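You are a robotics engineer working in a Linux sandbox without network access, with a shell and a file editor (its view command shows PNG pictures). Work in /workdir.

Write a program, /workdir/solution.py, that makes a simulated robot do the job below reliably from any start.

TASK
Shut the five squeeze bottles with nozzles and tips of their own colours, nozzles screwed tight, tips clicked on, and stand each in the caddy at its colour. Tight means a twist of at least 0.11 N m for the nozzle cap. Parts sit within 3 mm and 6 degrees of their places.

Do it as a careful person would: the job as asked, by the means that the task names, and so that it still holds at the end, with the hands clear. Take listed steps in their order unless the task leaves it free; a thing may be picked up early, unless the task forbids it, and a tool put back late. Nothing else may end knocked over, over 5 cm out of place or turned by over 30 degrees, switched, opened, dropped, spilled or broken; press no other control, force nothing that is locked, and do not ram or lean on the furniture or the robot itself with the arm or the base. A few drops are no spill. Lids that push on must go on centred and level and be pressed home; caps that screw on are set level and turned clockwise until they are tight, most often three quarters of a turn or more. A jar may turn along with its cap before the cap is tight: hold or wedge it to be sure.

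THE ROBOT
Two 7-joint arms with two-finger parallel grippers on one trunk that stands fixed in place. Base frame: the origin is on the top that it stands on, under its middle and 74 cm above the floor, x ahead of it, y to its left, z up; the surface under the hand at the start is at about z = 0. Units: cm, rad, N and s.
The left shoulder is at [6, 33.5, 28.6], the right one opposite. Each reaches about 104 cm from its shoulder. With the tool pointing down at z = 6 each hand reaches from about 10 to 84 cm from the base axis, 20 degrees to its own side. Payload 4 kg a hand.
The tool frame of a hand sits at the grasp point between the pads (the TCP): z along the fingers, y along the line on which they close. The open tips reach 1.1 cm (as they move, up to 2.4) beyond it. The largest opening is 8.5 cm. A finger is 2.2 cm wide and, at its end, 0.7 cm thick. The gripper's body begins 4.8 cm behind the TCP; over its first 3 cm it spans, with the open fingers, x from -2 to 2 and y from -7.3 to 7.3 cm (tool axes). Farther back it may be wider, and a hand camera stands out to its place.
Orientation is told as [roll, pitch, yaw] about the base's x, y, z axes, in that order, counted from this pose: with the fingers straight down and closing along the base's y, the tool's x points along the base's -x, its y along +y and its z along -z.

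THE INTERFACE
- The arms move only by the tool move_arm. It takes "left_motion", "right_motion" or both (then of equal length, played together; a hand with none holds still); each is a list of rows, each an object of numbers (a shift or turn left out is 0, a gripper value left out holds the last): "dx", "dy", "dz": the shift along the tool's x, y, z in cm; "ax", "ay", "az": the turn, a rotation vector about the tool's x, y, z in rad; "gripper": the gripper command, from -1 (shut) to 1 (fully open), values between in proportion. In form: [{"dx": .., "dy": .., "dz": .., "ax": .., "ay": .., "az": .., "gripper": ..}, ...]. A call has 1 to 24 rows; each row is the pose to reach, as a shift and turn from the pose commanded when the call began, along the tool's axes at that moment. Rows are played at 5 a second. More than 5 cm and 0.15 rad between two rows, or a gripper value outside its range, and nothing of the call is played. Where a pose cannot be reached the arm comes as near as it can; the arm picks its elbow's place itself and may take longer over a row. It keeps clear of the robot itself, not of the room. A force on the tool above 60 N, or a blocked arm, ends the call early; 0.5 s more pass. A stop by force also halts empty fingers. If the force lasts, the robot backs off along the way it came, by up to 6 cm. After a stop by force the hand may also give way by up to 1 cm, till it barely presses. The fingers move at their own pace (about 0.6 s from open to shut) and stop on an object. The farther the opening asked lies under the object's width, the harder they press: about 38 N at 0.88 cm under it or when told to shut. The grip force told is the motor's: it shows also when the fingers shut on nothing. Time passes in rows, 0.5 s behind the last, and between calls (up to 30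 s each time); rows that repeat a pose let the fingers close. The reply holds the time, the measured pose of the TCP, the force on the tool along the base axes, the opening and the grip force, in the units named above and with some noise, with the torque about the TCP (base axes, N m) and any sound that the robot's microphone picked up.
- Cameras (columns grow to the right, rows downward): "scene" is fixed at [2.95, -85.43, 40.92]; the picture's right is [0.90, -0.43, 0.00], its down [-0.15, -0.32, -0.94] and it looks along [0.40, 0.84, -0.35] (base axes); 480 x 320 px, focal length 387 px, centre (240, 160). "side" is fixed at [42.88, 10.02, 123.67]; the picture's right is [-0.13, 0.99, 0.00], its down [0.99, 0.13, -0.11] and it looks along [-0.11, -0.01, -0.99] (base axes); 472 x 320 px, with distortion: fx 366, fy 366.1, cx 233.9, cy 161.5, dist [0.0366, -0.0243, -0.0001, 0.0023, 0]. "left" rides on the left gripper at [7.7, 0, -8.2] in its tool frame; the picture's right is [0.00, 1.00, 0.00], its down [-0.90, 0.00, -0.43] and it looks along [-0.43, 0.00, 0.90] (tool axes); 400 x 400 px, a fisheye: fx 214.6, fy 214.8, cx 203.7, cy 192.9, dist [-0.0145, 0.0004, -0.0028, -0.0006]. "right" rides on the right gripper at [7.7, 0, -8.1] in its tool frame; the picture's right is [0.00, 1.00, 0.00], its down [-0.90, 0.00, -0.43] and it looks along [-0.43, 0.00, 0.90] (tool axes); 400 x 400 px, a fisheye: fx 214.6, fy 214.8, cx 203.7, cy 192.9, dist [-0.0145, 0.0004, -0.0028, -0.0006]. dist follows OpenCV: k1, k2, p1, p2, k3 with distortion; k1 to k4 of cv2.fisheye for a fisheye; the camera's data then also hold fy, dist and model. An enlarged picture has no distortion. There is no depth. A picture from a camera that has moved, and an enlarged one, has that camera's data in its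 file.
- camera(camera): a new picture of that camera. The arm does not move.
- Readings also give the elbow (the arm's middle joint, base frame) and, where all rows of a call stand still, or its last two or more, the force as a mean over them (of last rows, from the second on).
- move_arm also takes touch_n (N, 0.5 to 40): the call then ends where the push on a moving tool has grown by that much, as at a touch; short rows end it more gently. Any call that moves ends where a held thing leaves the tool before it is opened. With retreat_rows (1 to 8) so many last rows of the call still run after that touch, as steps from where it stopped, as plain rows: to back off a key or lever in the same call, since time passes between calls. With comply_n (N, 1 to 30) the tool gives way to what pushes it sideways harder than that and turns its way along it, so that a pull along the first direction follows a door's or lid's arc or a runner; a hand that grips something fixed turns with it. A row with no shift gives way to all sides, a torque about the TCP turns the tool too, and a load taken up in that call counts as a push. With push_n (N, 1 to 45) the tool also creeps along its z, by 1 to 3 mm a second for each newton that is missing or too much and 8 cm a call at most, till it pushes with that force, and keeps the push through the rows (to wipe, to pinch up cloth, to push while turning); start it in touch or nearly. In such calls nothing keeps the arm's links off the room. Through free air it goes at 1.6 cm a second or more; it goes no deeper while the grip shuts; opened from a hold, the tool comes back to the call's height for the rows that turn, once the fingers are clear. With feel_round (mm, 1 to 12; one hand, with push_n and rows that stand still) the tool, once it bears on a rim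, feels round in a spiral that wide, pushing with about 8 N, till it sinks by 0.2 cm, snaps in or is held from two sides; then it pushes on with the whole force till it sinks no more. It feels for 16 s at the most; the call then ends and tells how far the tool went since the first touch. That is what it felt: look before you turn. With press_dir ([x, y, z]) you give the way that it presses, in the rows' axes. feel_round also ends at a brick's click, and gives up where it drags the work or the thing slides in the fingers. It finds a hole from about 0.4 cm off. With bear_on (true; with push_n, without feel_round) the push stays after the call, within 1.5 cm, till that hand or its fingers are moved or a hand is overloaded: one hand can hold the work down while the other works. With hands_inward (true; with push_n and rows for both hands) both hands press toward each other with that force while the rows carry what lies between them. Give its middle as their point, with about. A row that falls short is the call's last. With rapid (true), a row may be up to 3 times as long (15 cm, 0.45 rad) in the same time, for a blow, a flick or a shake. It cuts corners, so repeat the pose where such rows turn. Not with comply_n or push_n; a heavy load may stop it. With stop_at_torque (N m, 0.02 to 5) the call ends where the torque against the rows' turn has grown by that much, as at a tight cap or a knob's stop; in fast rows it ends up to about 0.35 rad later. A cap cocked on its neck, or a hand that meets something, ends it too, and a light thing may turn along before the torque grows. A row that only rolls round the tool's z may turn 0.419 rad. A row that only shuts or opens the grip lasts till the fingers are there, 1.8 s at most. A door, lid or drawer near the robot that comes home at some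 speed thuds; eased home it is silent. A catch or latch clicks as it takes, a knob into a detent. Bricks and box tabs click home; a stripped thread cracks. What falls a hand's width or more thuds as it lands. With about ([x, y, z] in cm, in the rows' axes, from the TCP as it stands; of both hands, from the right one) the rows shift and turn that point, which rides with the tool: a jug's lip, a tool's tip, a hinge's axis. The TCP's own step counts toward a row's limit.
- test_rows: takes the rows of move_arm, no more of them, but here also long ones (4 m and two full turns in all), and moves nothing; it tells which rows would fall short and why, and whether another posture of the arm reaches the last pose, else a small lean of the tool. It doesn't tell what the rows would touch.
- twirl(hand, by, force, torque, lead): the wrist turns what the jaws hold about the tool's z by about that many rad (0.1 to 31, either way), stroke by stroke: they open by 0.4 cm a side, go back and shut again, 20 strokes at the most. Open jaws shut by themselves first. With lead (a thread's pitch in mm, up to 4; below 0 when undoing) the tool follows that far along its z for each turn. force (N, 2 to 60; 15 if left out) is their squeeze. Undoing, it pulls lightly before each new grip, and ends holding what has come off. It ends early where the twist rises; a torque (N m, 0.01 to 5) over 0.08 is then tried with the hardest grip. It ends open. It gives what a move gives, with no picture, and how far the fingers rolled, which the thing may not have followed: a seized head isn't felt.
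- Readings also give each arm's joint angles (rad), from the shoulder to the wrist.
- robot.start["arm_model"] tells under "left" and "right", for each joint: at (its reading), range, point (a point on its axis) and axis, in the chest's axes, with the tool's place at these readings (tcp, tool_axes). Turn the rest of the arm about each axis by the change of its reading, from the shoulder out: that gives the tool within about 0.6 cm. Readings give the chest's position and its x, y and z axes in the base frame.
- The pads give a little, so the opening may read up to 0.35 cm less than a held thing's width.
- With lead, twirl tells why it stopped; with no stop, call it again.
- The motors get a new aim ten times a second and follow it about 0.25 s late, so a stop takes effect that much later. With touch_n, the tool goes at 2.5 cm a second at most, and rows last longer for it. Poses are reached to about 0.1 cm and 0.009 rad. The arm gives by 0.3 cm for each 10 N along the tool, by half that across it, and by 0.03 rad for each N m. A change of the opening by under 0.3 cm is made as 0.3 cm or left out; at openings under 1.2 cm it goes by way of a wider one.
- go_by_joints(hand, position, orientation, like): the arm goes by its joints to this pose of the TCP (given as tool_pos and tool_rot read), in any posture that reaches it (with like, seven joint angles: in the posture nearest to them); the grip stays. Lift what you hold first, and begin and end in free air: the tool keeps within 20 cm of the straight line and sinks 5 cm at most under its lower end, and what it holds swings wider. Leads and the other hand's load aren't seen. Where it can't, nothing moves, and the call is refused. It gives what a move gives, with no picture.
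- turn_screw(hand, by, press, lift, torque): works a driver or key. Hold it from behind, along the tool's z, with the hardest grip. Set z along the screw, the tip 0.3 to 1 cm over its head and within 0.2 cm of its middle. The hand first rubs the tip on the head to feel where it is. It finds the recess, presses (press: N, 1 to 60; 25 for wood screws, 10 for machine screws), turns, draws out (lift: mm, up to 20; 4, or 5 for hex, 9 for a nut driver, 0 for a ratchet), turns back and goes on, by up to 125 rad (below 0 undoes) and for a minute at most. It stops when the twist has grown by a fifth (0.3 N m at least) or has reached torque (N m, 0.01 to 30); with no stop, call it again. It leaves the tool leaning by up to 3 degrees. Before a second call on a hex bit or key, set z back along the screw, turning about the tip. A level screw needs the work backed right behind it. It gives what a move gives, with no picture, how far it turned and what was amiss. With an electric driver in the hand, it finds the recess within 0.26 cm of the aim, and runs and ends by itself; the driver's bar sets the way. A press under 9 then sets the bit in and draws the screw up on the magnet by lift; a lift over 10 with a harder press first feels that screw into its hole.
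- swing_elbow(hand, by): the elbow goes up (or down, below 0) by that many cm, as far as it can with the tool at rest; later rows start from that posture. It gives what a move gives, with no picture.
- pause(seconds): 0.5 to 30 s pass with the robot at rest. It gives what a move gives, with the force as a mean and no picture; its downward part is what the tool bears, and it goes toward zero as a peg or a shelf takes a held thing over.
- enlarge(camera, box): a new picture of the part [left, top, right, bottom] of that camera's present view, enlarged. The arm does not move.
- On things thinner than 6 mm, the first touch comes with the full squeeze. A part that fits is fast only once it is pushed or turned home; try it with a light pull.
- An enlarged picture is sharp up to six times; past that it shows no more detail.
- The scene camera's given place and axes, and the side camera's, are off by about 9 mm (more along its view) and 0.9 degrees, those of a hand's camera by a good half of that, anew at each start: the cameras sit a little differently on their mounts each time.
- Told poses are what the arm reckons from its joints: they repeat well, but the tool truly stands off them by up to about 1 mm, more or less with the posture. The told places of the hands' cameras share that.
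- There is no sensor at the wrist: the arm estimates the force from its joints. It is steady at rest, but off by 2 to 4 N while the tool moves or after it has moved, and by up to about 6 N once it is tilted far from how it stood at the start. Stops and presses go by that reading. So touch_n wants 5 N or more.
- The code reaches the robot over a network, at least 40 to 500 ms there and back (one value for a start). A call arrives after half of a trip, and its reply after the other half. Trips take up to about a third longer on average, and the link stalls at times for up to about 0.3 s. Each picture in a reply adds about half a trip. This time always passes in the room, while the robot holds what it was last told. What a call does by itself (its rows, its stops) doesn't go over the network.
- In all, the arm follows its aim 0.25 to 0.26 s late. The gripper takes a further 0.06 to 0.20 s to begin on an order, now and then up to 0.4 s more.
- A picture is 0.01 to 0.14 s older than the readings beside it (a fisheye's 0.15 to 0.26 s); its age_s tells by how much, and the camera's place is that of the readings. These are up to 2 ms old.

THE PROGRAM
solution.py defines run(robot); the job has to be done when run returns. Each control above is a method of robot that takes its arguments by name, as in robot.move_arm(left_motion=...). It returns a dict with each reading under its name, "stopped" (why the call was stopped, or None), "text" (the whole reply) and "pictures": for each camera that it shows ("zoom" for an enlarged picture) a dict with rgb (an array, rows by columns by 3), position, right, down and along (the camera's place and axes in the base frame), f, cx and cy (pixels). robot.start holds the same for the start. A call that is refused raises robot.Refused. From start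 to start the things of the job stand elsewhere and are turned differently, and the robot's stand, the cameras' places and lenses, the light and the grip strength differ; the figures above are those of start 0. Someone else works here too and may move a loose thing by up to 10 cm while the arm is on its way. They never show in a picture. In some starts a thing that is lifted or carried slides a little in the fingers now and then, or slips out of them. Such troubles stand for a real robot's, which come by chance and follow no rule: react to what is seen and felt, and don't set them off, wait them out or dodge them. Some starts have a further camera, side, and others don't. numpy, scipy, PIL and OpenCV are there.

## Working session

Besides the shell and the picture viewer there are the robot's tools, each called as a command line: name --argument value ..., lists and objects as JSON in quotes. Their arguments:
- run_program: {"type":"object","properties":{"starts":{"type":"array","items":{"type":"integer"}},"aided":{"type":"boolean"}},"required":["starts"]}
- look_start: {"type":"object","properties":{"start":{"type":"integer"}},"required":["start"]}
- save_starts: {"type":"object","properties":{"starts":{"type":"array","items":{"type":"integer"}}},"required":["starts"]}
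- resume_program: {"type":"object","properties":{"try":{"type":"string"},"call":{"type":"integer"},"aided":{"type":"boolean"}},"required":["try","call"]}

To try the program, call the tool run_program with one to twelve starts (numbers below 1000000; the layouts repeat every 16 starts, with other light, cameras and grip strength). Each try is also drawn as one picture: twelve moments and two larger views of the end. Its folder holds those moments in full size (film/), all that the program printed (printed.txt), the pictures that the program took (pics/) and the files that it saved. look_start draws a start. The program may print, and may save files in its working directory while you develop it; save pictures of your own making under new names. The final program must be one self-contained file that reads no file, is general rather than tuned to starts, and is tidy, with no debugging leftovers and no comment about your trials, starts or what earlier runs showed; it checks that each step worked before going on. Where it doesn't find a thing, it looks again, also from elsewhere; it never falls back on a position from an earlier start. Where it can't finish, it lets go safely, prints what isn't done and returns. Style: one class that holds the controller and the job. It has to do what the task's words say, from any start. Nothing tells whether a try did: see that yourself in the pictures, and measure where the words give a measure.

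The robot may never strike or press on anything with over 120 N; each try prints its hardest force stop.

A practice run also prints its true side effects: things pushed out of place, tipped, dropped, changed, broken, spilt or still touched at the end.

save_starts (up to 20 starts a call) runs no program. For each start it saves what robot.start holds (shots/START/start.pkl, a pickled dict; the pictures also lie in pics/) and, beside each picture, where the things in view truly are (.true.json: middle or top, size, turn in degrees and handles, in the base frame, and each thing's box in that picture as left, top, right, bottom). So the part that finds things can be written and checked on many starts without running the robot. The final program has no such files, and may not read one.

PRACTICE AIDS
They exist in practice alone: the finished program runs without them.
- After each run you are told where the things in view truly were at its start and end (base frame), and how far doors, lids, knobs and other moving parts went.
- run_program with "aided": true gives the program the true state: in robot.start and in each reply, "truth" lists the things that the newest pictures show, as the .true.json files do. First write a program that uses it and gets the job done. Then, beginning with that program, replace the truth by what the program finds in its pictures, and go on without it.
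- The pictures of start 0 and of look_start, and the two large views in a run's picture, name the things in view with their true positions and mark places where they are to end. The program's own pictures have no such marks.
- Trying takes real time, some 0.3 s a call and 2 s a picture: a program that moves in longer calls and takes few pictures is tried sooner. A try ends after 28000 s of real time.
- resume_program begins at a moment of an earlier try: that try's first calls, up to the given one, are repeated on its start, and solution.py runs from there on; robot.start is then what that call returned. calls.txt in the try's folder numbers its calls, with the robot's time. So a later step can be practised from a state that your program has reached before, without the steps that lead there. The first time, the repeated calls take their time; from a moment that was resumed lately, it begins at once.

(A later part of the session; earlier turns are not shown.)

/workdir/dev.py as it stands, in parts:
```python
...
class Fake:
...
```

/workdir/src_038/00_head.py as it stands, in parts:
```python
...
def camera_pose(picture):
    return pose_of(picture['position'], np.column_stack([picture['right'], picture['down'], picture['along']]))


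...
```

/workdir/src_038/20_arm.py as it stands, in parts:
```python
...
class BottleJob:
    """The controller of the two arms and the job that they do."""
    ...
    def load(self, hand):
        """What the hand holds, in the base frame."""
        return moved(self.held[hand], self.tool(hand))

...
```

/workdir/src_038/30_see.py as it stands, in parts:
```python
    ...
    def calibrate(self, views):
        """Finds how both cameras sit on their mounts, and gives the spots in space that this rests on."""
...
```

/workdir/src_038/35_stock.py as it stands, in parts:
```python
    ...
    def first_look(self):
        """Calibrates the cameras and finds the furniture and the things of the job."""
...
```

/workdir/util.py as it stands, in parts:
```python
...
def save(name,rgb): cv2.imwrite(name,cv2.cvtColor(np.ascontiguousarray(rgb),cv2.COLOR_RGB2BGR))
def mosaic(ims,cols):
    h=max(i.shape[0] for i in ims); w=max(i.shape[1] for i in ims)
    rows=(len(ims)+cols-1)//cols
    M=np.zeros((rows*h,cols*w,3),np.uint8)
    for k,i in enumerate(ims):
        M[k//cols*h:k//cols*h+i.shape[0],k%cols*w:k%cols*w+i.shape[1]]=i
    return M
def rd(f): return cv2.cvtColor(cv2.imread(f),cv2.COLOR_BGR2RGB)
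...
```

```bash
cd /workdir; cat src/50_job.py
```

```text
    # ------------------------------------------------------------------ work on the bottle in the left hand

    def plan_beside_left(self, held, point, up, offsets, opening, wound_back=False):
        """Poses of the right hand that put its load at the point, shifted by each offset, clear of the holding left hand.

        A wrist that is wound back has room for a long clockwise turn.
        """
        holding = self.joints('left') if self.left_is_ready() else self.postures('left', [HOLD_POSE])[0][0]
        options = []
        for spin in np.arange(24) * np.pi / 12:
            pose = self.placing(held, point, up, spin)
            poses = [shifted(pose, offset * up) for offset in offsets]
            joints, costs = self.postures('right', poses)
            if len(joints) and self.hand_room(np.array(poses), opening).min() > 1:
                camera = unit((carried(pose, LENS[None])[0] - point) * [1, 1, 0])
                options.append((costs[0] + 1.5 * abs(camera @ HOLD_POSE[:3, 2]) ** 2 + 3 * wound_back * max(0, 2.1 - joints[0, 6]), spin, poses))
        theirs = cKDTree(carried(self.forward('left', holding)[0], np.concatenate(hand_points(5.5))))
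        for _, _, poses in sorted(options, key=lambda option: option[:2]):
            if theirs.query(carried(np.array(poses), np.concatenate(hand_points(opening))).reshape(-1, 3))[0].min() > .65:
                return poses
        return None

    def left_is_ready(self):
        return np.linalg.norm(self.error_to('left', HOLD_POSE)[0]) < 3

    def present_bottle(self):
        if not self.left_is_ready():
            self.travel('left', [HOLD_POSE], together=True)

    def expected_bottle(self):
        return self.load('left') if self.left_is_ready() else moved(self.held['left'], HOLD_POSE)

    def look_with_both(self, point, radius):
        return [self.close_view(hand, point, radius) for hand in HANDS]

    def fit_to_both(self, things, views, leeways, camera_leeway=.12):
        """A held bottle and a part, if any, as both cameras show them; the larger the leeway, the more the right one counts."""
        fitted, share = self.track(things, views, leeways, camera_leeway, slides=(1.2, 2.2))
        if share < .35:
            raise Setback(f'the {things[0].colour} bottle does not look as it should')
        return fitted

    def sits_on(self, bottle, state):
        """Whether the left camera shows that part on the bottle in its hand."""
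        kind, height = state
        part = thing_of(kind, bottle.colour, bottle.base + height * bottle.axis, bottle.axis)
        (seen,), share = self.track([part], [self.close_view('left', bottle.base + 11.5 * bottle.axis, 6)], [(.15, .15, .02)])
        return share > .45 and np.linalg.norm(seen.base - part.base) < 1

    def look_at_work(self):
        """Looks at the bottle in the left hand; gives the part that the right hand holds over it, or else its topmost part.

        The pads keep the bottle's middle in place, but it may turn between them.
        """
        bottle, part = self.load('left'), self.held['right'] and self.load('right')
        mounted, leeways = bottle.mounted, [(.04, .2, .015), (.2, .2, .03)]
        views = self.look_with_both(bottle.base + 11.5 * bottle.axis, 6)
        if part:
            bottle, part = self.fit_to_both([bottle, part], views, leeways)
        else:
            bottle, = self.fit_to_both([bottle], views, [(.04, .2, .04)])
            if mounted:
                bottle, part = self.fit_to_both(taken_apart(bottle), views, leeways)
        if mounted and not self.held['right']:
            height, aside = off_axis(part.base, bottle)
            if not self.sits_on(bottle, mounted[-1]) or np.linalg.norm(aside) > .6 or abs(height - mounted[-1][1]) > 1.2:
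                if mounted[-1] in (LOOSE_NOZZLE, LOOSE_TIP):
                    self.part_fell_off(self.held['left'], WORK_FOOT)
                raise Setback(f'the {part.colour} {part.kind} is not on the bottle')
        bottle.mounted = mounted
        self.take_hold('left', bottle)
        return part

    def lay_out_parts(self, colour):
        """While both hands are free, finds the parts of that colour and brings them within the right hand's reach."""
        for key in [key for key in (('nozzle', colour), ('tip', colour)) if key in self.things]:
            with contextlib.suppress(OutOfReach):
                if key in self.lost:
                    self.search(key)
                if self.grasp_cost(['right'], key, self.things) > 7:
                    self.rearrange(['right'], key, anyhow)

    def hold_up_lying(self, colour):
        """The left hand picks the bottle up by its waist and holds it upright."""
        def by_waist(hand, held):
            bottle = moved(held, HOLD_POSE)
            return bottle.axis[2] > .995 and np.linalg.norm(bottle.base - WORK_FOOT) < .5

        if self.fetch(['left'], ('bottle', colour), by_waist):
            self.travel('left', [HOLD_POSE])
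            self.at_work = True
            self.check_load('left')

    def hold_up_standing(self, colour):
        """The right hand fetches the bottle and hands it to the left one."""
        def handover(hand, held):
            return -.75 > held.axis[2] and self.plan_beside_left(held, WORK_FOOT, UP, (0, 8), 5.6)

        if not self.fetch(['right'], ('bottle', colour), handover):
            return
        poses = self.plan_beside_left(self.held['right'], WORK_FOOT, UP, (0, 8), 5.6)
        if not poses:
            raise Setback('the bottle cannot be handed over')
        self.travel('right', poses)
        self.travel('left', [backed(HOLD_POSE, 7), HOLD_POSE], together=True)
        self.grip('left', 7)
        for back in (4, 0):
            bottle = self.load('right')
            bottle, = self.fit_to_both([bottle], self.look_with_both(middle(bottle) + bottle.axis, 9), [(.1, .1, .015)], .04)
            self.take_hold('right', bottle)
            if angle_between(bottle.axis, UP) > .05 or np.linalg.norm(bottle.base - WORK_FOOT) > .15:
                self.go('right', self.aligned('right', WORK_FOOT, UP), .1)
            self.go('left', backed(HOLD_POSE, back), .1)
        if not self.close_on('left', 2 * RADIUS['bottle']):
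            raise Setback('the left hand did not get the bottle')
        self.take_hold('left', self.load('right'))
        self.held['right'], self.at_work = None, True
        self.grip('right', self.opening('right') + 1.5)
        self.go('right', backed(self.tool('right'), 8))
        self.look_at_work()

    def aligned(self, hand, point, up):
        """The nearest tool pose that has the load's base at the point and its axis along up."""
        load = self.load(hand)
        rotation = turn_between(load.axis, up)
        return pose_of(point - rotation @ load.base, rotation) @ self.tool(hand)

    def mount(self, state, colour):
        """Sets a nozzle on the bottle's neck, or a tip on the nozzle's spout, and lets go."""
        kind, seat = state
        mouth = LENGTH['bottle'] if kind == 'nozzle' else TIGHT_NOZZLE[1] + LENGTH['nozzle']
        opening = 2 * RADIUS[kind] + 1.4

        def plan(held):
            bottle = self.expected_bottle()
            if held.axis[2] > .15 or abs(held.axis[1]) > .3:
                return None
            return self.plan_beside_left(held, bottle.base + seat * bottle.axis, bottle.axis, (11, mouth - seat + 1.5, 0), opening)

        if (kind, colour) in self.lost and self.sits_on(self.load('left'), state):
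            self.lost.remove((kind, colour))
            del self.things[kind, colour]
            return self.held['left'].mounted.append(state)
        if not self.fetch(['right'], (kind, colour), lambda hand, held: plan(held)):
            return
        poses = plan(self.held['right'])
        if not poses:
            raise Setback(f'the {kind} cannot be set on with this grasp')
        self.travel('right', poses, together=True)
        self.present_bottle()
        self.go('right', poses[1])
        for _ in range(3):
            self.line_up(mouth)
            bottle, self.snapped = self.load('left'), False
            if self.feel('right', self.aligned('right', bottle.base + (seat - .25) * bottle.axis, bottle.axis), .1) < .62 * (mouth - seat):
                break
            self.go('right', shifted(self.tool('right'), 1.5 * bottle.axis))
        else:
            raise Setback(f'the {colour} {kind} does not go on')
        self.held['right'] = None
        self.held['left'].mounted.append(CLICKED_TIP if self.snapped and kind == 'tip' else state)
        self.grip('right', opening)
        self.go('right', shifted(self.tool('right'), 6 * bottle.axis))

    def line_up(self, mouth):
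        """Brings the part in the right hand just over the mouth at that height on the bottle."""
        for _ in range(4):
            part = self.look_at_work()
            self.take_hold('right', part)
            bottle = self.load('left')
            along, aside = off_axis(part.base, bottle)
            if np.linalg.norm(aside) < .12 and along < mouth + 1 and angle_between(part.axis, bottle.axis) < .06:
                break
            self.go('right', self.aligned('right', bottle.base + (mouth + .55) * bottle.axis, bottle.axis), .06)

    def grasp_top(self, by_nozzle, wound_back=False):
        """The right hand takes hold of the bottle in the left one from above, by its nozzle or by its body."""
        def grasp(bottle, azimuth=0.):
            return self.from_top(thing_of('bottle', bottle.colour, bottle.base, bottle.axis,
                                          [TIGHT_NOZZLE] if by_nozzle else bottle.mounted), azimuth)

        bottle = self.expected_bottle()
        pose, width = grasp(bottle)
        poses = self.plan_beside_left(moved(bottle, np.linalg.inv(pose)), bottle.base, bottle.axis, (11, 6, 0), width + 1.8, wound_back)
        if not poses:
            raise Setback('the right hand cannot reach the top of the bottle')
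        self.travel('right', poses, together=True)
        self.present_bottle()
        self.grip('right', width + 1.8)
        self.go('right', poses[1])
        self.look_at_work()
        pose = grasp(self.load('left'), azimuth_of(self.tool('right')[:3, 0]))[0]
        self.go('right', backed(pose, 5), .08)
        if self.feel('right', pose, .4) > .3 or not self.close_on('right', width):
            raise Setback('the right hand did not get hold of the top of the bottle')

    def turn_nozzle(self, angle, rows, sink=0., **options):
        """Turns the right hand clockwise and follows the thread; tells why it was stopped, if it was."""
        motion = [{'az': turned, 'dz': sink + turned * THREAD_PITCH / (2 * np.pi)} for turned in np.linspace(0, angle, rows).tolist()]
        return self.call('move_arm', right_motion=motion, **options)['stopped']

    def twist(self):
        """The clockwise twist on the nozzle as both arms reckon it, apart from a constant error."""
        return (self.reading['right_moment'][2] - self.reading['left_moment'][2]) / 2

    def screw_on(self):
        """Turns the nozzle stroke by stroke, until it is felt to be tight and seen to be down the thread.

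        The wrist eases off after a stop, so a short last turn draws the nozzle up again.
        """
        for stroke in range(7):
            self.grasp_top(by_nozzle=True, wound_back=True)
            tight = stroke > 3
            if self.turn_nozzle(STROKE, 24, sink=.15, stop_at_torque=TIGHTENING_TORQUE):
                eased = self.twist()
                self.turn_nozzle(.25, 6)
                tight |= self.twist() - eased > .2
            self.grip('right', 2 * RADIUS['nozzle'] + 1.8)
            self.go('right', backed(self.tool('right'), 6))
            if tight:
                self.held['left'].mounted = [TIGHT_NOZZLE]
                nozzle, bottle = self.look_at_work(), self.load('left')
                if off_axis(nozzle.base, bottle)[0] < TIGHT_NOZZLE[1] + .2 and angle_between(nozzle.axis, bottle.axis) < .08:
                    return self.go('right', backed(self.tool('right'), 7))
                self.held['left'].mounted = [LOOSE_NOZZLE]
        raise Setback('the nozzle is not tight yet')

    def set_aside(self):
        """The right hand takes the bottle from the left one and stands it on the table."""
        self.grasp_top(by_nozzle=TIGHT_NOZZLE in self.held['left'].mounted)
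        self.take_hold('right', self.load('left'))
        self.held['left'], self.at_work = None, False
        self.grip('left', 7)
        self.go('left', backed(self.tool('left'), 7))
        self.put_down('right')

    # ------------------------------------------------------------------ work on the table

    def press_tip(self, colour):
        """Presses the tip with the shut fingers, harder step by step, until it clicks."""
        def straight_down(hand, held):
            return held.axis[2] < -.99

        key = 'bottle', colour
        grasp = self.approach(HANDS, key, straight_down) or self.rearrange(HANDS, key, straight_down)
        if not grasp or LOOSE_TIP not in self.things[key].mounted:
            return
        hand, bottle = grasp.hand, self.things[key]
        contact = pose_of(bottle.base + (LOOSE_TIP[1] + LENGTH['tip'] + finger_reach(0)) * UP, grasp.pose[:3, :3])
        self.go(hand, backed(contact, 2), .08)
        self.grip(hand, 0)
        self.snapped = False
        self.feel(hand, backed(contact, -.7), .12)
        present = self.error_to(hand, contact)[0][2] > -.5
        for force in (14, 22, 30, 38, 45):
            if present and not self.snapped:
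                self.call('move_arm', **{f'{hand}_motion': [{}] * 7}, push_n=force)
        self.go(hand, backed(contact, 3))
        if not present:
            self.part_fell_off(bottle, bottle.base)
        if not self.snapped:
            raise Setback(f'the {colour} tip did not click')
        bottle.mounted[-1] = CLICKED_TIP

    def plan_standing(self, hand, held, colour):
        """Poses that take the held bottle from over the caddy down into its hole; None if there are none."""
        floor = self.seat(colour)
        options = []
        for spin in np.arange(24) * np.pi / 12:
            pose = self.placing(held, floor, UP, spin)
            poses = [shifted(pose, rise * UP) for rise in (17, 10, 4, 0)] + [backed(pose, 9)]
            room = [self.hand_room(np.array(poses + [backed(pose, 4)]), opening).min() > 0 for opening in (4.4, 5.2)]
            costs = self.postures(hand, poses)[1]
            if room[0] and len(costs):
                camera = unit((carried(pose, LENS[None])[0] - floor) * [1, 1, 0]) @ self.caddy.pose[:3, 1]
                options.append((costs[0] + abs(camera + .75) + (not room[1]), spin, poses))
        return min(options, key=lambda option: option[:2])[2] if options else None

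    def seat(self, colour):
        return self.hole(self.caddy.pose, self.caddy.slots[colour]) - (CADDY_SIZE[2] - CADDY_FLOOR) * UP

    def in_caddy(self, colour):
        key = 'bottle', colour
        if key in self.lost or key not in self.things:
            return False
        bottle = self.things[key]
        return CLICKED_TIP in bottle.mounted and bottle.axis[2] > .99 and np.linalg.norm(bottle.base - self.seat(colour)) < .8

    def sight_hole(self, hand, colour):
        """Sets the caddy's place right by the rim of this colour's hole; tells whether that hole is there."""
        hole = self.hole(self.caddy.pose, self.caddy.slots[colour])
        view = self.close_view(hand, hole, 7.5)
        origins, rays = self.rays(view, self.project(view, hole + HOLE_RADIUS * CIRCLE))
        bottles = [self.load(hand)] + [thing for key, thing in self.things.items() if key[0] == 'bottle' and key not in self.lost]
        ring = CIRCLE[np.min([ray_distance(origins, rays, b.base, b.axis, painted_pieces(b)) for b in bottles], 0) > .3]
        if len(ring) < 14:
            return False
        centre = hole
        for span, width in ((1.2, .25), (.2, .08)):
            centres = centre + np.array(list(itertools.product(*[np.linspace(-span, span, 21)] * 2, [0])))
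            contrast = self.rim_contrast([view], centres, width, ring)
            centre = centres[np.argmax(contrast)]
        pose = shifted(self.caddy.pose, centre - hole)
        if contrast.max() < .15 or self.coverage(view, colour, self.label(pose, self.caddy.slots[colour])) < .3:
            return False
        self.caddy.pose = pose
        return True

    def stand_in_caddy(self, colour):
        hand = self.fetch(HANDS, ('bottle', colour), lambda hand, held: held.axis[2] < -.6 and self.plan_standing(hand, held, colour))
        if not hand:
            return
        poses = self.plan_standing(hand, self.held[hand], colour)
        if not poses:
            raise Setback('the hole cannot be reached with this grasp')
        self.travel(hand, poses)
        for rise in (11, 4):
            if not self.sight_hole(hand, colour):
                raise Setback(f'the {colour} hole is not where it was', self.seat(colour))
            self.check_load(hand)
            self.go(hand, self.aligned(hand, self.seat(colour) + rise * UP, UP), .06)
        target = self.aligned(hand, self.seat(colour) - .3 * UP, UP)
        if self.feel(hand, target, .2) > .6:
            self.call('move_arm', **{f'{hand}_motion': [{}] * 6}, push_n=12, feel_round=4, press_dir=(-self.tool(hand)[2, :3]).tolist())
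        if self.load(hand).base[2] > CADDY_FLOOR + .4:
            self.go(hand, shifted(self.tool(hand), 8 * UP))
            raise Setback(f'the {colour} bottle does not go into its hole', self.seat(colour))
        self.release(hand, 9)

    # ------------------------------------------------------------------ the job

    def advance(self, colour):
        """Takes the next step for this colour."""
        key = 'bottle', colour
        if self.at_work:
            mounted = self.held['left'].mounted
            if self.giving_up or len(mounted) == 2:
                self.set_aside()
            elif mounted == [LOOSE_NOZZLE]:
                self.screw_on()
            else:
                self.mount(LOOSE_TIP if mounted else LOOSE_NOZZLE, colour)
        elif key in self.lost:
            self.search(key)
        elif not stands(self.things[key]):
            self.lay_out_parts(colour)
            self.hold_up_lying(colour)
        elif CLICKED_TIP in self.things[key].mounted:
            self.stand_in_caddy(colour)
        elif LOOSE_TIP in self.things[key].mounted:
            self.press_tip(colour)
        else:
            self.lay_out_parts(colour)
            self.hold_up_standing(colour)

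    def among_things(self, hand):
        """Whether the fingers are down by the table or by the other hand's load."""
        tcp, other = self.tool(hand)[:3, 3], OTHER[hand]
        return tcp[2] < 19 or bool(self.held[other] and np.linalg.norm(surface(self.load(other), 1.) - tcp, axis=1).min() < 5)

    def recover(self, setback):
        """Backs the empty hands off, takes stock, and puts down all but the bottle that is held for work."""
        for hand in HANDS:
            if not self.held[hand] and self.among_things(hand):
                self.grip(hand, min(self.opening(hand) + 1.2, FULL_OPENING))
                self.move(hand, backed(self.tool(hand), 7))
        if setback.place is not None:
            self.take_stock(setback.place)
        for hand in ('right', 'left'):
            if self.held[hand] and not (hand == 'left' and self.at_work):
                self.put_down(hand)

    def empty_hands(self):
        """The last resort: lowers each load from where it is until it rests, and lets go."""
        for hand in HANDS:
            with contextlib.suppress(Setback):
                while self.held[hand]:
                    if self.feel(hand, shifted(self.tool(hand), -5 * UP), .25) > .5:
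                        self.release(hand, 7)

    def finish(self, colour):
        """Works on one colour until it is done, or too much has gone wrong with it."""
        self.giving_up, setbacks, pending = False, 0, None
        for steps in range(50):
            try:
                if pending:
                    self.recover(pending)
                    pending = None
                if self.in_caddy(colour) or (self.giving_up and not self.at_work):
                    return
                self.advance(colour)
            except Setback as setback:
                print(f'{colour}: {setback}')
                setbacks, pending = setbacks + 1, setback
                self.giving_up |= isinstance(setback, OutOfReach)
            self.giving_up |= setbacks > 7 or steps > 35
            if setbacks > 12:
                break
        self.empty_hands()

    def run(self):
        try:
            self.first_look()
            for _ in range(3):
                for colour in self.order():
                    self.finish(colour)
                self.take_stock(self.caddy.pose[:3, 3])
                if not self.undone():
                    break
                self.update(self.survey())
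            for hand in HANDS:
                self.make_way(hand)
        except (Setback, ValueError) as trouble:
            print(f'stopped: {trouble}')
            self.empty_hands()
        undone = self.undone()
        print('not done: ' + ', '.join(undone) if undone else 'all five bottles are shut and stand in the caddy')

    def order(self):
        """The colours still to do, in a handy order.

        First come those with parts that a full caddy would hem in, then standing bottles and those near the middle.
        """
        full = self.things | {colour: thing_of('bottle', colour, self.seat(colour), UP, [TIGHT_NOZZLE, CLICKED_TIP]) for colour in COLOURS}

        def priority(colour):
            if ('bottle', colour) in self.lost:
                return np.inf
            bottle = self.things['bottle', colour]
            hemmed_in = any(self.grasp_cost(HANDS, key, full) > 1.5 + self.grasp_cost(HANDS, key, self.things)
                            for key in self.things.keys() - self.lost if key[1] == colour)
            return np.linalg.norm(bottle.base - WORK_FOOT) + 40 * (not stands(bottle)) - 100 * hemmed_in
        return sorted(self.undone(), key=priority)

    def undone(self):
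        return [colour for colour in COLOURS if not self.in_caddy(colour)]


def run(robot):
    BottleJob(robot).run()
```

```bash
cd /workdir; cat src/90_debug.py; cat mk.sh; cat m_look.py; cat dev.py; cat sub.py; cat lg.sh
```

```text
# ---- development only
import pickle, time, traceback, os
np.set_printoptions(precision=2, suppress=True, linewidth=220)
LOG = open('log.txt', 'w', buffering=1)
def log(*a): print(*a, file=LOG)
MAX_SETBACKS = 12
STATE = Record(quiet=False, setbacks=0, calls=0, truth={}, views=0, depth=0)
def show(t):
    return f'{t.kind[0]}:{t.colour} {t.base} {t.axis} {[h for _, h in t.mounted] or ""}' if t else 'None'
def truth_error(t):
    name = {'bottle': 'squeeze bottle', 'nozzle': 'nozzle cap', 'tip': 'tip cap'}[t.kind]
    c = t.base + t.axis * LENGTH[t.kind] / 2
    tt = [u for u in STATE.truth if u['name'] == name]
    if not tt: return ''
    u = min(tt, key=lambda u: np.linalg.norm(c - u['centre']))
    return f' err {c - u["centre"]} tilt {u["tilt"]}'
def brief(v):
    if isinstance(v, Record) and hasattr(v, 'kind'): return show(v) + truth_error(v)
    if isinstance(v, Record) and hasattr(v, 'rgb'): return f'v{getattr(v, "number", "")}'
    if isinstance(v, Record): return '{' + ' '.join(f'{k}={brief(x)}' for k, x in vars(v).items() if k not in ('poses', 'origins', 'rays', 'pixel', 'from_left')) + '}'
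    if isinstance(v, np.ndarray) and v.shape == (4, 4): return f'<{v[:3, 3]} x{v[:3, 0]} z{v[:3, 2]}>'
    if isinstance(v, np.ndarray) and v.size > 12: return 'array'
    if isinstance(v, (list, tuple)): return '[' + ', '.join(brief(x) for x in v) + ']'
    if isinstance(v, (float, np.floating)): return f'{v:.2f}'
    if callable(v): return ''
    return str(v)
def wrap(name, args=True, result=True):
    f = getattr(BottleJob, name)
    def g(self, *a, **k):
        head = f'{self.reading["clock"]:.0f}s #{STATE.calls} ' + ' ' * STATE.depth + name
        if args: log(head, brief(a)[1:-1][:args if args > 1 else 200])
        STATE.depth += 1
        try: r = f(self, *a, **k)
        finally: STATE.depth -= 1
        if result and r is not None or result == 2: log(head, '->', brief(r))
        return r
    setattr(BottleJob, name, g)
for n in 'first_look survey search rearrange put_down hold_up_lying hold_up_standing mount screw_on set_aside press_tip stand_in_caddy take_stock empty_hands recover finish release'.split(): wrap(n, 60, False)
for n in 'make_way choose_grasp examine fit_to_both feel close_on sight_hole find_caddy'.split(): wrap(n, False, 2)
wrap('travel', 80, False)
_call = BottleJob.call
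def call(self, control, **k):
    STATE.calls += 1
    try: r = _call(self, control, **k)
    except Setback as e:
        log(f'#{STATE.calls} refused' if isinstance(e, NoWay) else f'#{STATE.calls} !! {e}'); raise
    if r.get('truth'): STATE.truth = r['truth']
    if k.get('right_motion') and set(k['right_motion'][0]) == {'az', 'dz'}:
        log(f'#{STATE.calls} turn', self.last_moment, r['left_moment'][2], r['right_moment'][2], '%.2f' % self.twist(), r['right_tool_rot'][2], r['right_tool_pos'], (r['stopped'] or '')[:18])
    self.last_moment = self.reading['left_moment'][2]
    if r.get('heard') or control == 'twirl' or 'push_n' in k or (r.get('stopped') and 'touch_n' not in k):
        log(f'{r["clock"]:.0f}s #{STATE.calls} ** {control}', k.get('push_n', ''), r.get('heard'), r.get('stopped'), r.get('fingers rolled', ''), r['right_tool_pos'], r['right_force'], r['right_moment'])
    return r
BottleJob.call = call
os.makedirs('views', exist_ok=True)
_way = BottleJob.way
def way(self, hand, goal, gap):
    t = time.process_time(); r = _way(self, hand, goal, gap)
    if not r or len(r) > 2: log(f'#{STATE.calls} way {hand} gap {gap:.1f} corners {r and len(r)} cpu {time.process_time() - t:.0f}', self.joints(hand), goal, self.joints(OTHER[hand]))
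    return r
BottleJob.way = way
def keep(name):
    f = getattr(BottleJob, name)
    def g(self, *a):
        v = f(self, *a); STATE.views += 1; v.number = STATE.views
        d = {k: x for k, x in vars(v).items() if k not in ('rgb', 'masks')}
        d['png'] = cv2.imencode('.png', v.rgb)[1]; d['truth'] = STATE.truth; d['lens'] = self.lens_error
        d['held'] = {h: self.held[h] and self.load(h) for h in HANDS}; d['things'] = self.things; d['caddy'] = self.caddy
        pickle.dump(d, open(f'views/{v.number}.pkl', 'wb'))
        return v
    setattr(BottleJob, name, g)
keep('wide_view'); keep('close_view')
_fit = BottleJob.track
def fit(self, things, *a, **k):
    r = _fit(self, things, *a, **k)
    if not STATE.quiet: log(f'      fit v{STATE.views} share {r[1]:.2f}', *[f'{t.kind[0]} moved {middle(t) - middle(o)} {np.degrees(angle_between(t.axis, o.axis)):.1f}deg' for t, o in zip(r[0], things)])
    return r
BottleJob.track = fit
_examine = BottleJob.examine
def examine(self, *a):
    STATE.quiet = True
    try: return _examine(self, *a)
    finally: STATE.quiet = False
BottleJob.examine = examine
_update = BottleJob.update
def update(self, views):
    before = {k: t for k, t in self.things.items() if k not in self.lost}
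    _update(self, views)
    for k, t in self.things.items():
        if k in self.lost: log('    lost', k)
        elif before.get(k) is not t: log('    found', show(t))
BottleJob.update = update
_advance = BottleJob.advance
def advance(self, colour):
    pickle.dump({k: v for k, v in vars(self).items() if k not in ('robot', 'heights', 'swollen', 'reading')}, open(f'views/state{STATE.calls}.pkl', 'wb'))
    try: _advance(self, colour)
    except Setback as e:
        log('!! SETBACK', e); STATE.setbacks += 1
        if STATE.setbacks > MAX_SETBACKS: raise RuntimeError('too many setbacks')
        raise
BottleJob.advance = advance
def run(robot):
    job = BottleJob(robot)
    pickle.dump(robot.start, open('views/start.pkl', 'wb'))
    t = time.process_time()
    try: MAIN(job)
    except Exception as e: log(traceback.format_exc()); print('EXC', repr(e))
    print(f'clock {job.reading["clock"]:.0f} calls {STATE.calls} cpu {time.process_time() - t:.0f}')
MAIN = BottleJob.run
import builtins
_said = set()
def print(*a, **k):
    if 'file' in k: return builtins.print(*a, **k)
    if str(a) not in _said: _said.add(str(a)); builtins.print(*a)
#!/bin/bash
# usage: mk.sh [extra file]  -> development build
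cd /workdir; cat src/[0-9]*.py $1 > solution.py; python -m py_compile solution.py
MAIN = lambda job: job.first_look()
import glob,pickle,time,sys
from util import save,mosaic
exec(''.join(open(f).read() for f in sorted(glob.glob('/workdir/src/[0-8]*.py'))))
np.set_printoptions(precision=2,suppress=True,linewidth=220)
class Fake:
    Refused=KeyError
def data(f):
    D=pickle.load(open(f,'rb')); r=Fake(); r.start=D['start']; j=BottleJob(r)
    return j,[Record(**v) for v in D['wide']],[(t,[Record(**v) for v in vs]) for t,vs in D['close']],D['truth']
FILES=sorted(glob.glob('/workdir/runs/01[56]_*/data.pkl'))
def overlay(j,v,things,size=400,width=.25):
    im=v.rgb.copy(); k=size/len(im); im=cv2.resize(im,(size,size),interpolation=cv2.INTER_AREA if k<1 else cv2.INTER_CUBIC)
    if not hasattr(v,'hands'): v.hands=[]
    def dots(P,c):
        for p in ((j.project(v,P)+.5)*k).astype(int):
            if (p>=0).all() and (p<size).all(): im[p[1],p[0]]=c
    for col in {t.colour for t in things}:
        th=[t for t in things if t.colour==col]
        L,n=j.edges(v,th,width); dots(L[:,:3]+10*L[:,3:6],(0,255,0)); dots(j.silhouette(v,th)[0],(255,0,0))
    return im
import util
def view(run,n):
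    d=pickle.load(open(f'/workdir/runs/{run}/views/{n}.pkl','rb')); d['rgb']=cv2.imdecode(d.pop('png'),1); d.pop('hsv',0); return Record(**d)
def job_of(run):
    r=Fake(); r.start=pickle.load(open(f'/workdir/runs/{run}/views/start.pkl','rb')); return BottleJob(r)
def look(run,cached=True):
    import os
    j=job_of(run); V=[view(run,n) for n in range(1,15)]; j.survey=lambda: V
    f=f'/workdir/runs/{run}/cal.pkl'
    if cached and os.path.exists(f):
        j.lens_error,P=pickle.load(open(f,'rb')); j.calibrate=lambda v: P
    else:
        P=j.calibrate(V); pickle.dump((j.lens_error,P),open(f,'wb')); j.calibrate=lambda v: P
    j.first_look(); return j,V
def ortho(j,W):
    O=np.array([np.stack([j.from_above(v,v.rgb[...,k].astype('f4'),.9) for k in range(3)],-1) for v in W]); O[O.max(-1)<60]=np.nan
    with warnings.catch_warnings():
        warnings.simplefilter('ignore'); O=np.nan_to_num(np.nanmedian(O,0)).astype('u1')
    for lv,col in ((.5,(255,0,0)),(1.45,(0,0,255))):
        cv2.drawContours(O,cv2.findContours(np.uint8(j.furniture>lv),cv2.RETR_LIST,cv2.CHAIN_APPROX_NONE)[0],-1,col,1)
    return O[130:540,130:930]
NAME={'bottle': 'squeeze bottle', 'nozzle': 'nozzle cap', 'tip': 'tip cap'}
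def state(run,n):
    j=job_of(run); vars(j).update(pickle.load(open(f'/workdir/runs/{run}/views/state{n}.pkl','rb'))); j.failures={h:[] for h in HANDS}; j.redraw(); return j
class Kinematic:
    """A robot that only moves."""
    class Refused(Exception): pass
    def __init__(s,j): s.j=j; s.calls=0; s.mingap=9
    def put(s,hand,q):
        j=s.j; r=dict(j.reading); P=j.forward(hand,q)[0]
        r[f'{hand}_joint angles']=list(q); r[f'{hand}_tool_pos']=list(P[:3,3])
        with warnings.catch_warnings():
            warnings.simplefilter('ignore'); r[f'{hand}_tool_rot']=list(Rotation.from_matrix(P[:3,:3]@FINGERS_DOWN).as_euler('xyz'))
        r['stopped']=None; j.reading=r; s.calls+=1
        if max(np.linalg.norm(j.tool(h)[:3,3]-WORK_FOOT-8*UP) for h in HANDS)>14: s.mingap=min(s.mingap,j.arm_gap(hand,q))
        return r
    def go_by_joints(s,hand,position,orientation,like):
        s.mingap=min(s.mingap,s.j.arm_gap(hand,between([s.j.joints(hand),np.array(like)])))
        return s.put(hand,np.array(like))
    def move_arm(s,**k):
        j=s.j; hand='left' if 'left_motion' in k else 'right'; P0=j.tool(hand); r=j.reading
        for row in k[f'{hand}_motion']:
            if 'gripper' in row: r=dict(j.reading); r[f'{hand}_gripper_width']=(row['gripper']+1)*4.25; r['stopped']=None; j.reading=r; continue
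            P=P0@pose_of([row.get(a,0) for a in ('dx','dy','dz')],turn([row.get(a,0) for a in ('ax','ay','az')]))
            o=j.inverse(hand,P[None])[0]; r=s.put(hand,o[np.argmin(np.abs(o-j.joints(hand)).sum(1))])
        return r
def fresh(run,n=None):
    import os
    ns=sorted(int(f[5:-4]) for f in os.listdir(f'/workdir/runs/{run}/views') if f.startswith('state'))
    j=state(run,ns[0] if n is None else max(k for k in ns if k<=n))
    if os.path.exists(f'/workdir/runs/{run}/room.pkl'):
        j.furniture=np.maximum(np.where((j.furniture==np.float32(.9))|(j.furniture==2),j.furniture,0),pickle.load(open(f'/workdir/runs/{run}/room.pkl','rb')))
    j.stand=job_of(run).stand; j.redraw(); j.robot=Kinematic(j); j.random=np.random.default_rng(0)
    for h in HANDS:
        if j.held[h]: j.reading=dict(j.reading); j.reading[f'{h}_gripper_width']=j.grip_width[h]
    return j
def sub(f,a,b):
    f='/workdir/src/'+f
    import glob
    f,=glob.glob(f+'*')
    s=open(f).read(); assert s.count(a)==1,(f,a,s.count(a)); open(f,'w').write(s.replace(a,b))
#!/bin/bash
# lg.sh RUN [from-pattern] [max lines]
sed -n "/${2:-finish}/,\$p" runs/$1/log.txt | grep -vE '   travel |make_way|  found' | sed -E 's/ +/ /g; s/\[ /[/g' | cut -c1-${4:-260} | head -${3:-80}
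```

```bash
cd /workdir; ls runs | tail -14; for r in 038_start2004 038_start2011 038_start2005 038_start2000; do d=$(ls -d runs/038*${r##*start}*); echo "== $d"; cat $d/printed.txt | head -60; ls $d/pics | wc -l; done; d=$(ls -d runs/038*2004*); ls $d; ls $d/pics | head -20; head -30 $d/calls.txt; cat $d/pics/$(ls $d/pics | grep json | sed -n 6p)
```

```text
037_start41
037_start44
038_start2000
038_start2001
038_start2002
038_start2003
038_start2004
038_start2005
038_start2006
038_start2007
038_start2008
038_start2009
038_start2010
038_start2011
== runs/038_start2004
pink: the pink tip was not found
yellow: the right hand did not get the yellow tip
pink: the right hand did not get the pink tip
pink: the pink tip was not found
pink: the pink tip was not found
not done: pink
1762
== runs/038_start2011
orange: the orange nozzle was not found
orange: the orange bottle slipped out of the left hand
pink: the pink hole is not where it was
pink: the caddy was not found
pink: the pink hole is not where it was
pink: the caddy was not found
pink: the pink hole is not where it was
pink: the caddy was not found
pink: the pink hole is not where it was
pink: the caddy was not found
teal: the right hand did not get the teal nozzle
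teal: the caddy was not found
yellow: the yellow hole is not where it was
yellow: the caddy was not found
yellow: the yellow hole is not where it was
yellow: the caddy was not found
yellow: the yellow hole is not where it was
yellow: the caddy was not found
yellow: the yellow hole is not where it was
yellow: the caddy was not found
stopped: the caddy was not found
not done: pink, yellow, orange
1830
== runs/038_start2005
purple: the purple bottle slipped out of the right hand
purple: the place was not free
purple: the right hand falls short
purple: the right arm finds no way
purple: the right arm finds no way
purple: the right arm finds no way
purple: the right arm finds no way
purple: the right arm finds no way
purple: the right arm finds no way
purple: the right arm finds no way
purple: the right arm finds no way
purple: the right arm finds no way
purple: the right arm finds no way
purple: the right hand falls short
purple: the right arm finds no way
purple: the right arm finds no way
purple: the right arm finds no way
purple: the right arm finds no way
purple: the right arm finds no way
purple: the right arm finds no way
purple: the right arm finds no way
purple: the right arm finds no way
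purple: there is no place to put it down
purple: there is no place to put it down
purple: there is no place to put it down
purple: there is no place to put it down
purple: the purple tip slipped out of the right hand
purple: the purple tip was not found
not done: purple
1260
== runs/038_start2000
teal: the teal tip does not go on
teal: the teal tip does not go on
teal: the teal tip does not go on
all five bottles are shut and stand in the caddy
736
calls.txt
film
film.png
pics
printed.txt
solution.py
000_left.json
000_left.png
000_right.json
000_right.png
000_scene.json
000_scene.png
000_side.json
000_side.png
009_zoom.json
009_zoom.png
010_zoom.json
010_zoom.png
011_zoom.json
011_zoom.png
012_zoom.json
012_zoom.png
017_zoom.json
017_zoom.png
018_zoom.json
018_zoom.png
1 1.2 s move_arm
2 4.7 s go_by_joints
3 5.9 s move_arm
4 8.6 s go_by_joints
5 9.8 s move_arm
6 11.2 s pause
7 11.7 s enlarge
8 12.4 s enlarge
9 13.0 s enlarge
10 13.6 s enlarge
11 17.0 s go_by_joints
12 18.2 s move_arm
13 19.7 s pause
14 20.2 s enlarge
15 20.8 s enlarge
16 21.5 s enlarge
17 22.2 s enlarge
18 25.5 s go_by_joints
19 26.9 s move_arm
20 28.4 s pause
21 28.9 s enlarge
22 29.6 s enlarge
23 30.2 s enlarge
24 31.0 s enlarge
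25 34.1 s go_by_joints
26 35.3 s move_arm
27 36.8 s pause
28 37.2 s enlarge
29 37.8 s enlarge
30 38.5 s enlarge
{"position": [31.4, -12.06, 42.54], "right": [-0.0016, 1.0, -0.0004], "down": [0.8837, 0.0016, 0.468], "along": [0.468, 0.0004, -0.8837], "f": 451.7, "cx": 396.7, "cy": 2.0, "age_s": 0.203}
```

save_starts --starts '[2000,2001,2002,2003,2004,2005,2006,2007,2008,2009,2010,2011]'

```text
shots/2000: start.pkl, pics/000_scene.true.json, pics/000_right.true.json, pics/000_left.true.json, pics/000_side.true.json
shots/2001: start.pkl, pics/000_scene.true.json, pics/000_right.true.json, pics/000_left.true.json, pics/000_side.true.json
shots/2002: start.pkl, pics/000_scene.true.json, pics/000_right.true.json, pics/000_left.true.json, pics/000_side.true.json
shots/2003: start.pkl, pics/000_scene.true.json, pics/000_right.true.json, pics/000_left.true.json, pics/000_side.true.json
shots/2004: start.pkl, pics/000_scene.true.json, pics/000_right.true.json, pics/000_left.true.json, pics/000_side.true.json
shots/2005: start.pkl, pics/000_scene.true.json, pics/000_right.true.json, pics/000_left.true.json, pics/000_side.true.json
shots/2006: start.pkl, pics/000_scene.true.json, pics/000_right.true.json, pics/000_left.true.json, pics/000_side.true.json
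shots/2007: start.pkl, pics/000_scene.true.json, pics/000_right.true.json, pics/000_left.true.json, pics/000_side.true.json
shots/2008: start.pkl, pics/000_scene.true.json, pics/000_right.true.json, pics/000_left.true.json, pics/000_side.true.json
shots/2009: start.pkl, pics/000_scene.true.json, pics/000_right.true.json, pics/000_left.true.json, pics/000_side.true.json
shots/2010: start.pkl, pics/000_scene.true.json, pics/000_right.true.json, pics/000_left.true.json, pics/000_side.true.json
shots/2011: start.pkl, pics/000_scene.true.json, pics/000_right.true.json, pics/000_left.true.json, pics/000_side.true.json
```

```bash
cd /workdir; cat util.py; ls shots | head -50
```

```text
import numpy as np, cv2, json, pickle
def load(s): return pickle.load(open(f'/workdir/shots/{s}/start.pkl','rb'))
def truth(s):
    out={}
    import glob
    for f in glob.glob(f'/workdir/shots/{s}/pics/*.true.json'):
        for t in json.load(open(f))['things']:
            out[(t['name'],tuple(t['centre']))]=t
    return sorted(out.values(),key=lambda t:t['name'])
def save(name,rgb): cv2.imwrite(name,cv2.cvtColor(np.ascontiguousarray(rgb),cv2.COLOR_RGB2BGR))
def mosaic(ims,cols):
    h=max(i.shape[0] for i in ims); w=max(i.shape[1] for i in ims)
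    rows=(len(ims)+cols-1)//cols
    M=np.zeros((rows*h,cols*w,3),np.uint8)
    for k,i in enumerate(ims):
        M[k//cols*h:k//cols*h+i.shape[0],k%cols*w:k%cols*w+i.shape[1]]=i
    return M
def rd(f): return cv2.cvtColor(cv2.imread(f),cv2.COLOR_BGR2RGB)
def sheet(files,cols,out,scale=1,label=True):
    ims=[]
    for f in files:
        im=rd(f)
        if scale!=1: im=cv2.resize(im,None,fx=scale,fy=scale,interpolation=cv2.INTER_CUBIC if scale>1 else cv2.INTER_AREA)
        if label: cv2.putText(im,f.split('/')[-1][:-4],(3,14),0,0.5,(255,0,0),1)
        ims.append(im)
    save(out,mosaic(ims,cols))
0
1
10
11
12
13
14
15
2
2000
2001
2002
2003
2004
2005
2006
2007
2008
2009
2010
2011
3
4
5
6
7
8
9
```

```bash
cd /workdir; cat > raw.py <<'EOF'
"""Views of un-aided runs, rebuilt from their pictures."""
from dev import *
import json,os
def pic(run,n):
    f=f'/workdir/runs/{run}/pics/{n:03d}_zoom'
    d=json.load(open(f+'.json')); d['rgb']=util.rd(f+'.png'); return d
def numbers(run): return sorted(int(f.split('_')[0]) for f in os.listdir(f'/workdir/runs/{run}/pics') if f.endswith('zoom.png'))
def groups(run):
    ns=numbers(run); out=[]
    for n in ns:
        if out and out[-1][-1]==n-1: out[-1].append(n)
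        else: out.append([n])
    return out
def ortho_axes(d):
    P=camera_pose(d); u,_,vt=np.linalg.svd(P[:3,:3]); P[:3,:3]=u@vt; return P
def wide(run,ns,hand):
    size,f=840,500.; joined=np.zeros((size,size,3),np.uint8)
    for (sx,sy),n in zip(itertools.product((-1,1),(-1,1)),ns):
        t=pic(run,n); scale=f/t['f']; warp=np.c_[scale*np.eye(2),size/2-scale*np.array([t['cx'],t['cy']])]
        part=np.s_[(sy>0)*size//2:(1+(sy>0))*size//2,(sx>0)*size//2:(1+(sx>0))*size//2]
        joined[part]=cv2.warpAffine(t['rgb'],warp,(size,size))[part]
    return Record(hand=hand,rgb=joined,f=f,centre=np.full(2,size/2),told=ortho_axes(t),number=ns[0])
def close(run,n,hand):
    t=pic(run,n); return Record(hand=hand,rgb=t['rgb'],f=t['f'],centre=np.array([t['cx'],t['cy']]),told=ortho_axes(t),hands=[],number=n)
def first_views(run):
    G=[g for g in groups(run)][:14]
    return [wide(run,g,'right' if k<7 else 'left') for k,g in enumerate(G)]
def raw_job(run):
    r=Fake(); r.start=util.load(run.split('start')[1]); return BottleJob(r)
def raw_look(run):
    j=raw_job(run); V=first_views(run); j.survey=lambda: V
    f=f'/workdir/runs/{run}/cal.pkl'
    if os.path.exists(f): j.lens_error,P=pickle.load(open(f,'rb'))
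    else:
        P=j.calibrate(V); pickle.dump((j.lens_error,P),open(f,'wb'))
    j.calibrate=lambda v: P
    j.first_look(); return j,V
EOF
cat > t54.py <<'EOF'
from raw import *
for s in sys.argv[1:]:
    run=f'038_start{s}'; V=first_views(run)
    save(f'v/w{s}.png',mosaic([cv2.resize(v.rgb,(500,500),interpolation=cv2.INTER_AREA) for v in (V[0],V[1],V[2],V[6],V[7],V[8],V[9],V[13])],4))
EOF
export OMP_NUM_THREADS=1 OPENBLAS_NUM_THREADS=1; python t54.py 2004 2011
```

```text
(no output)
```

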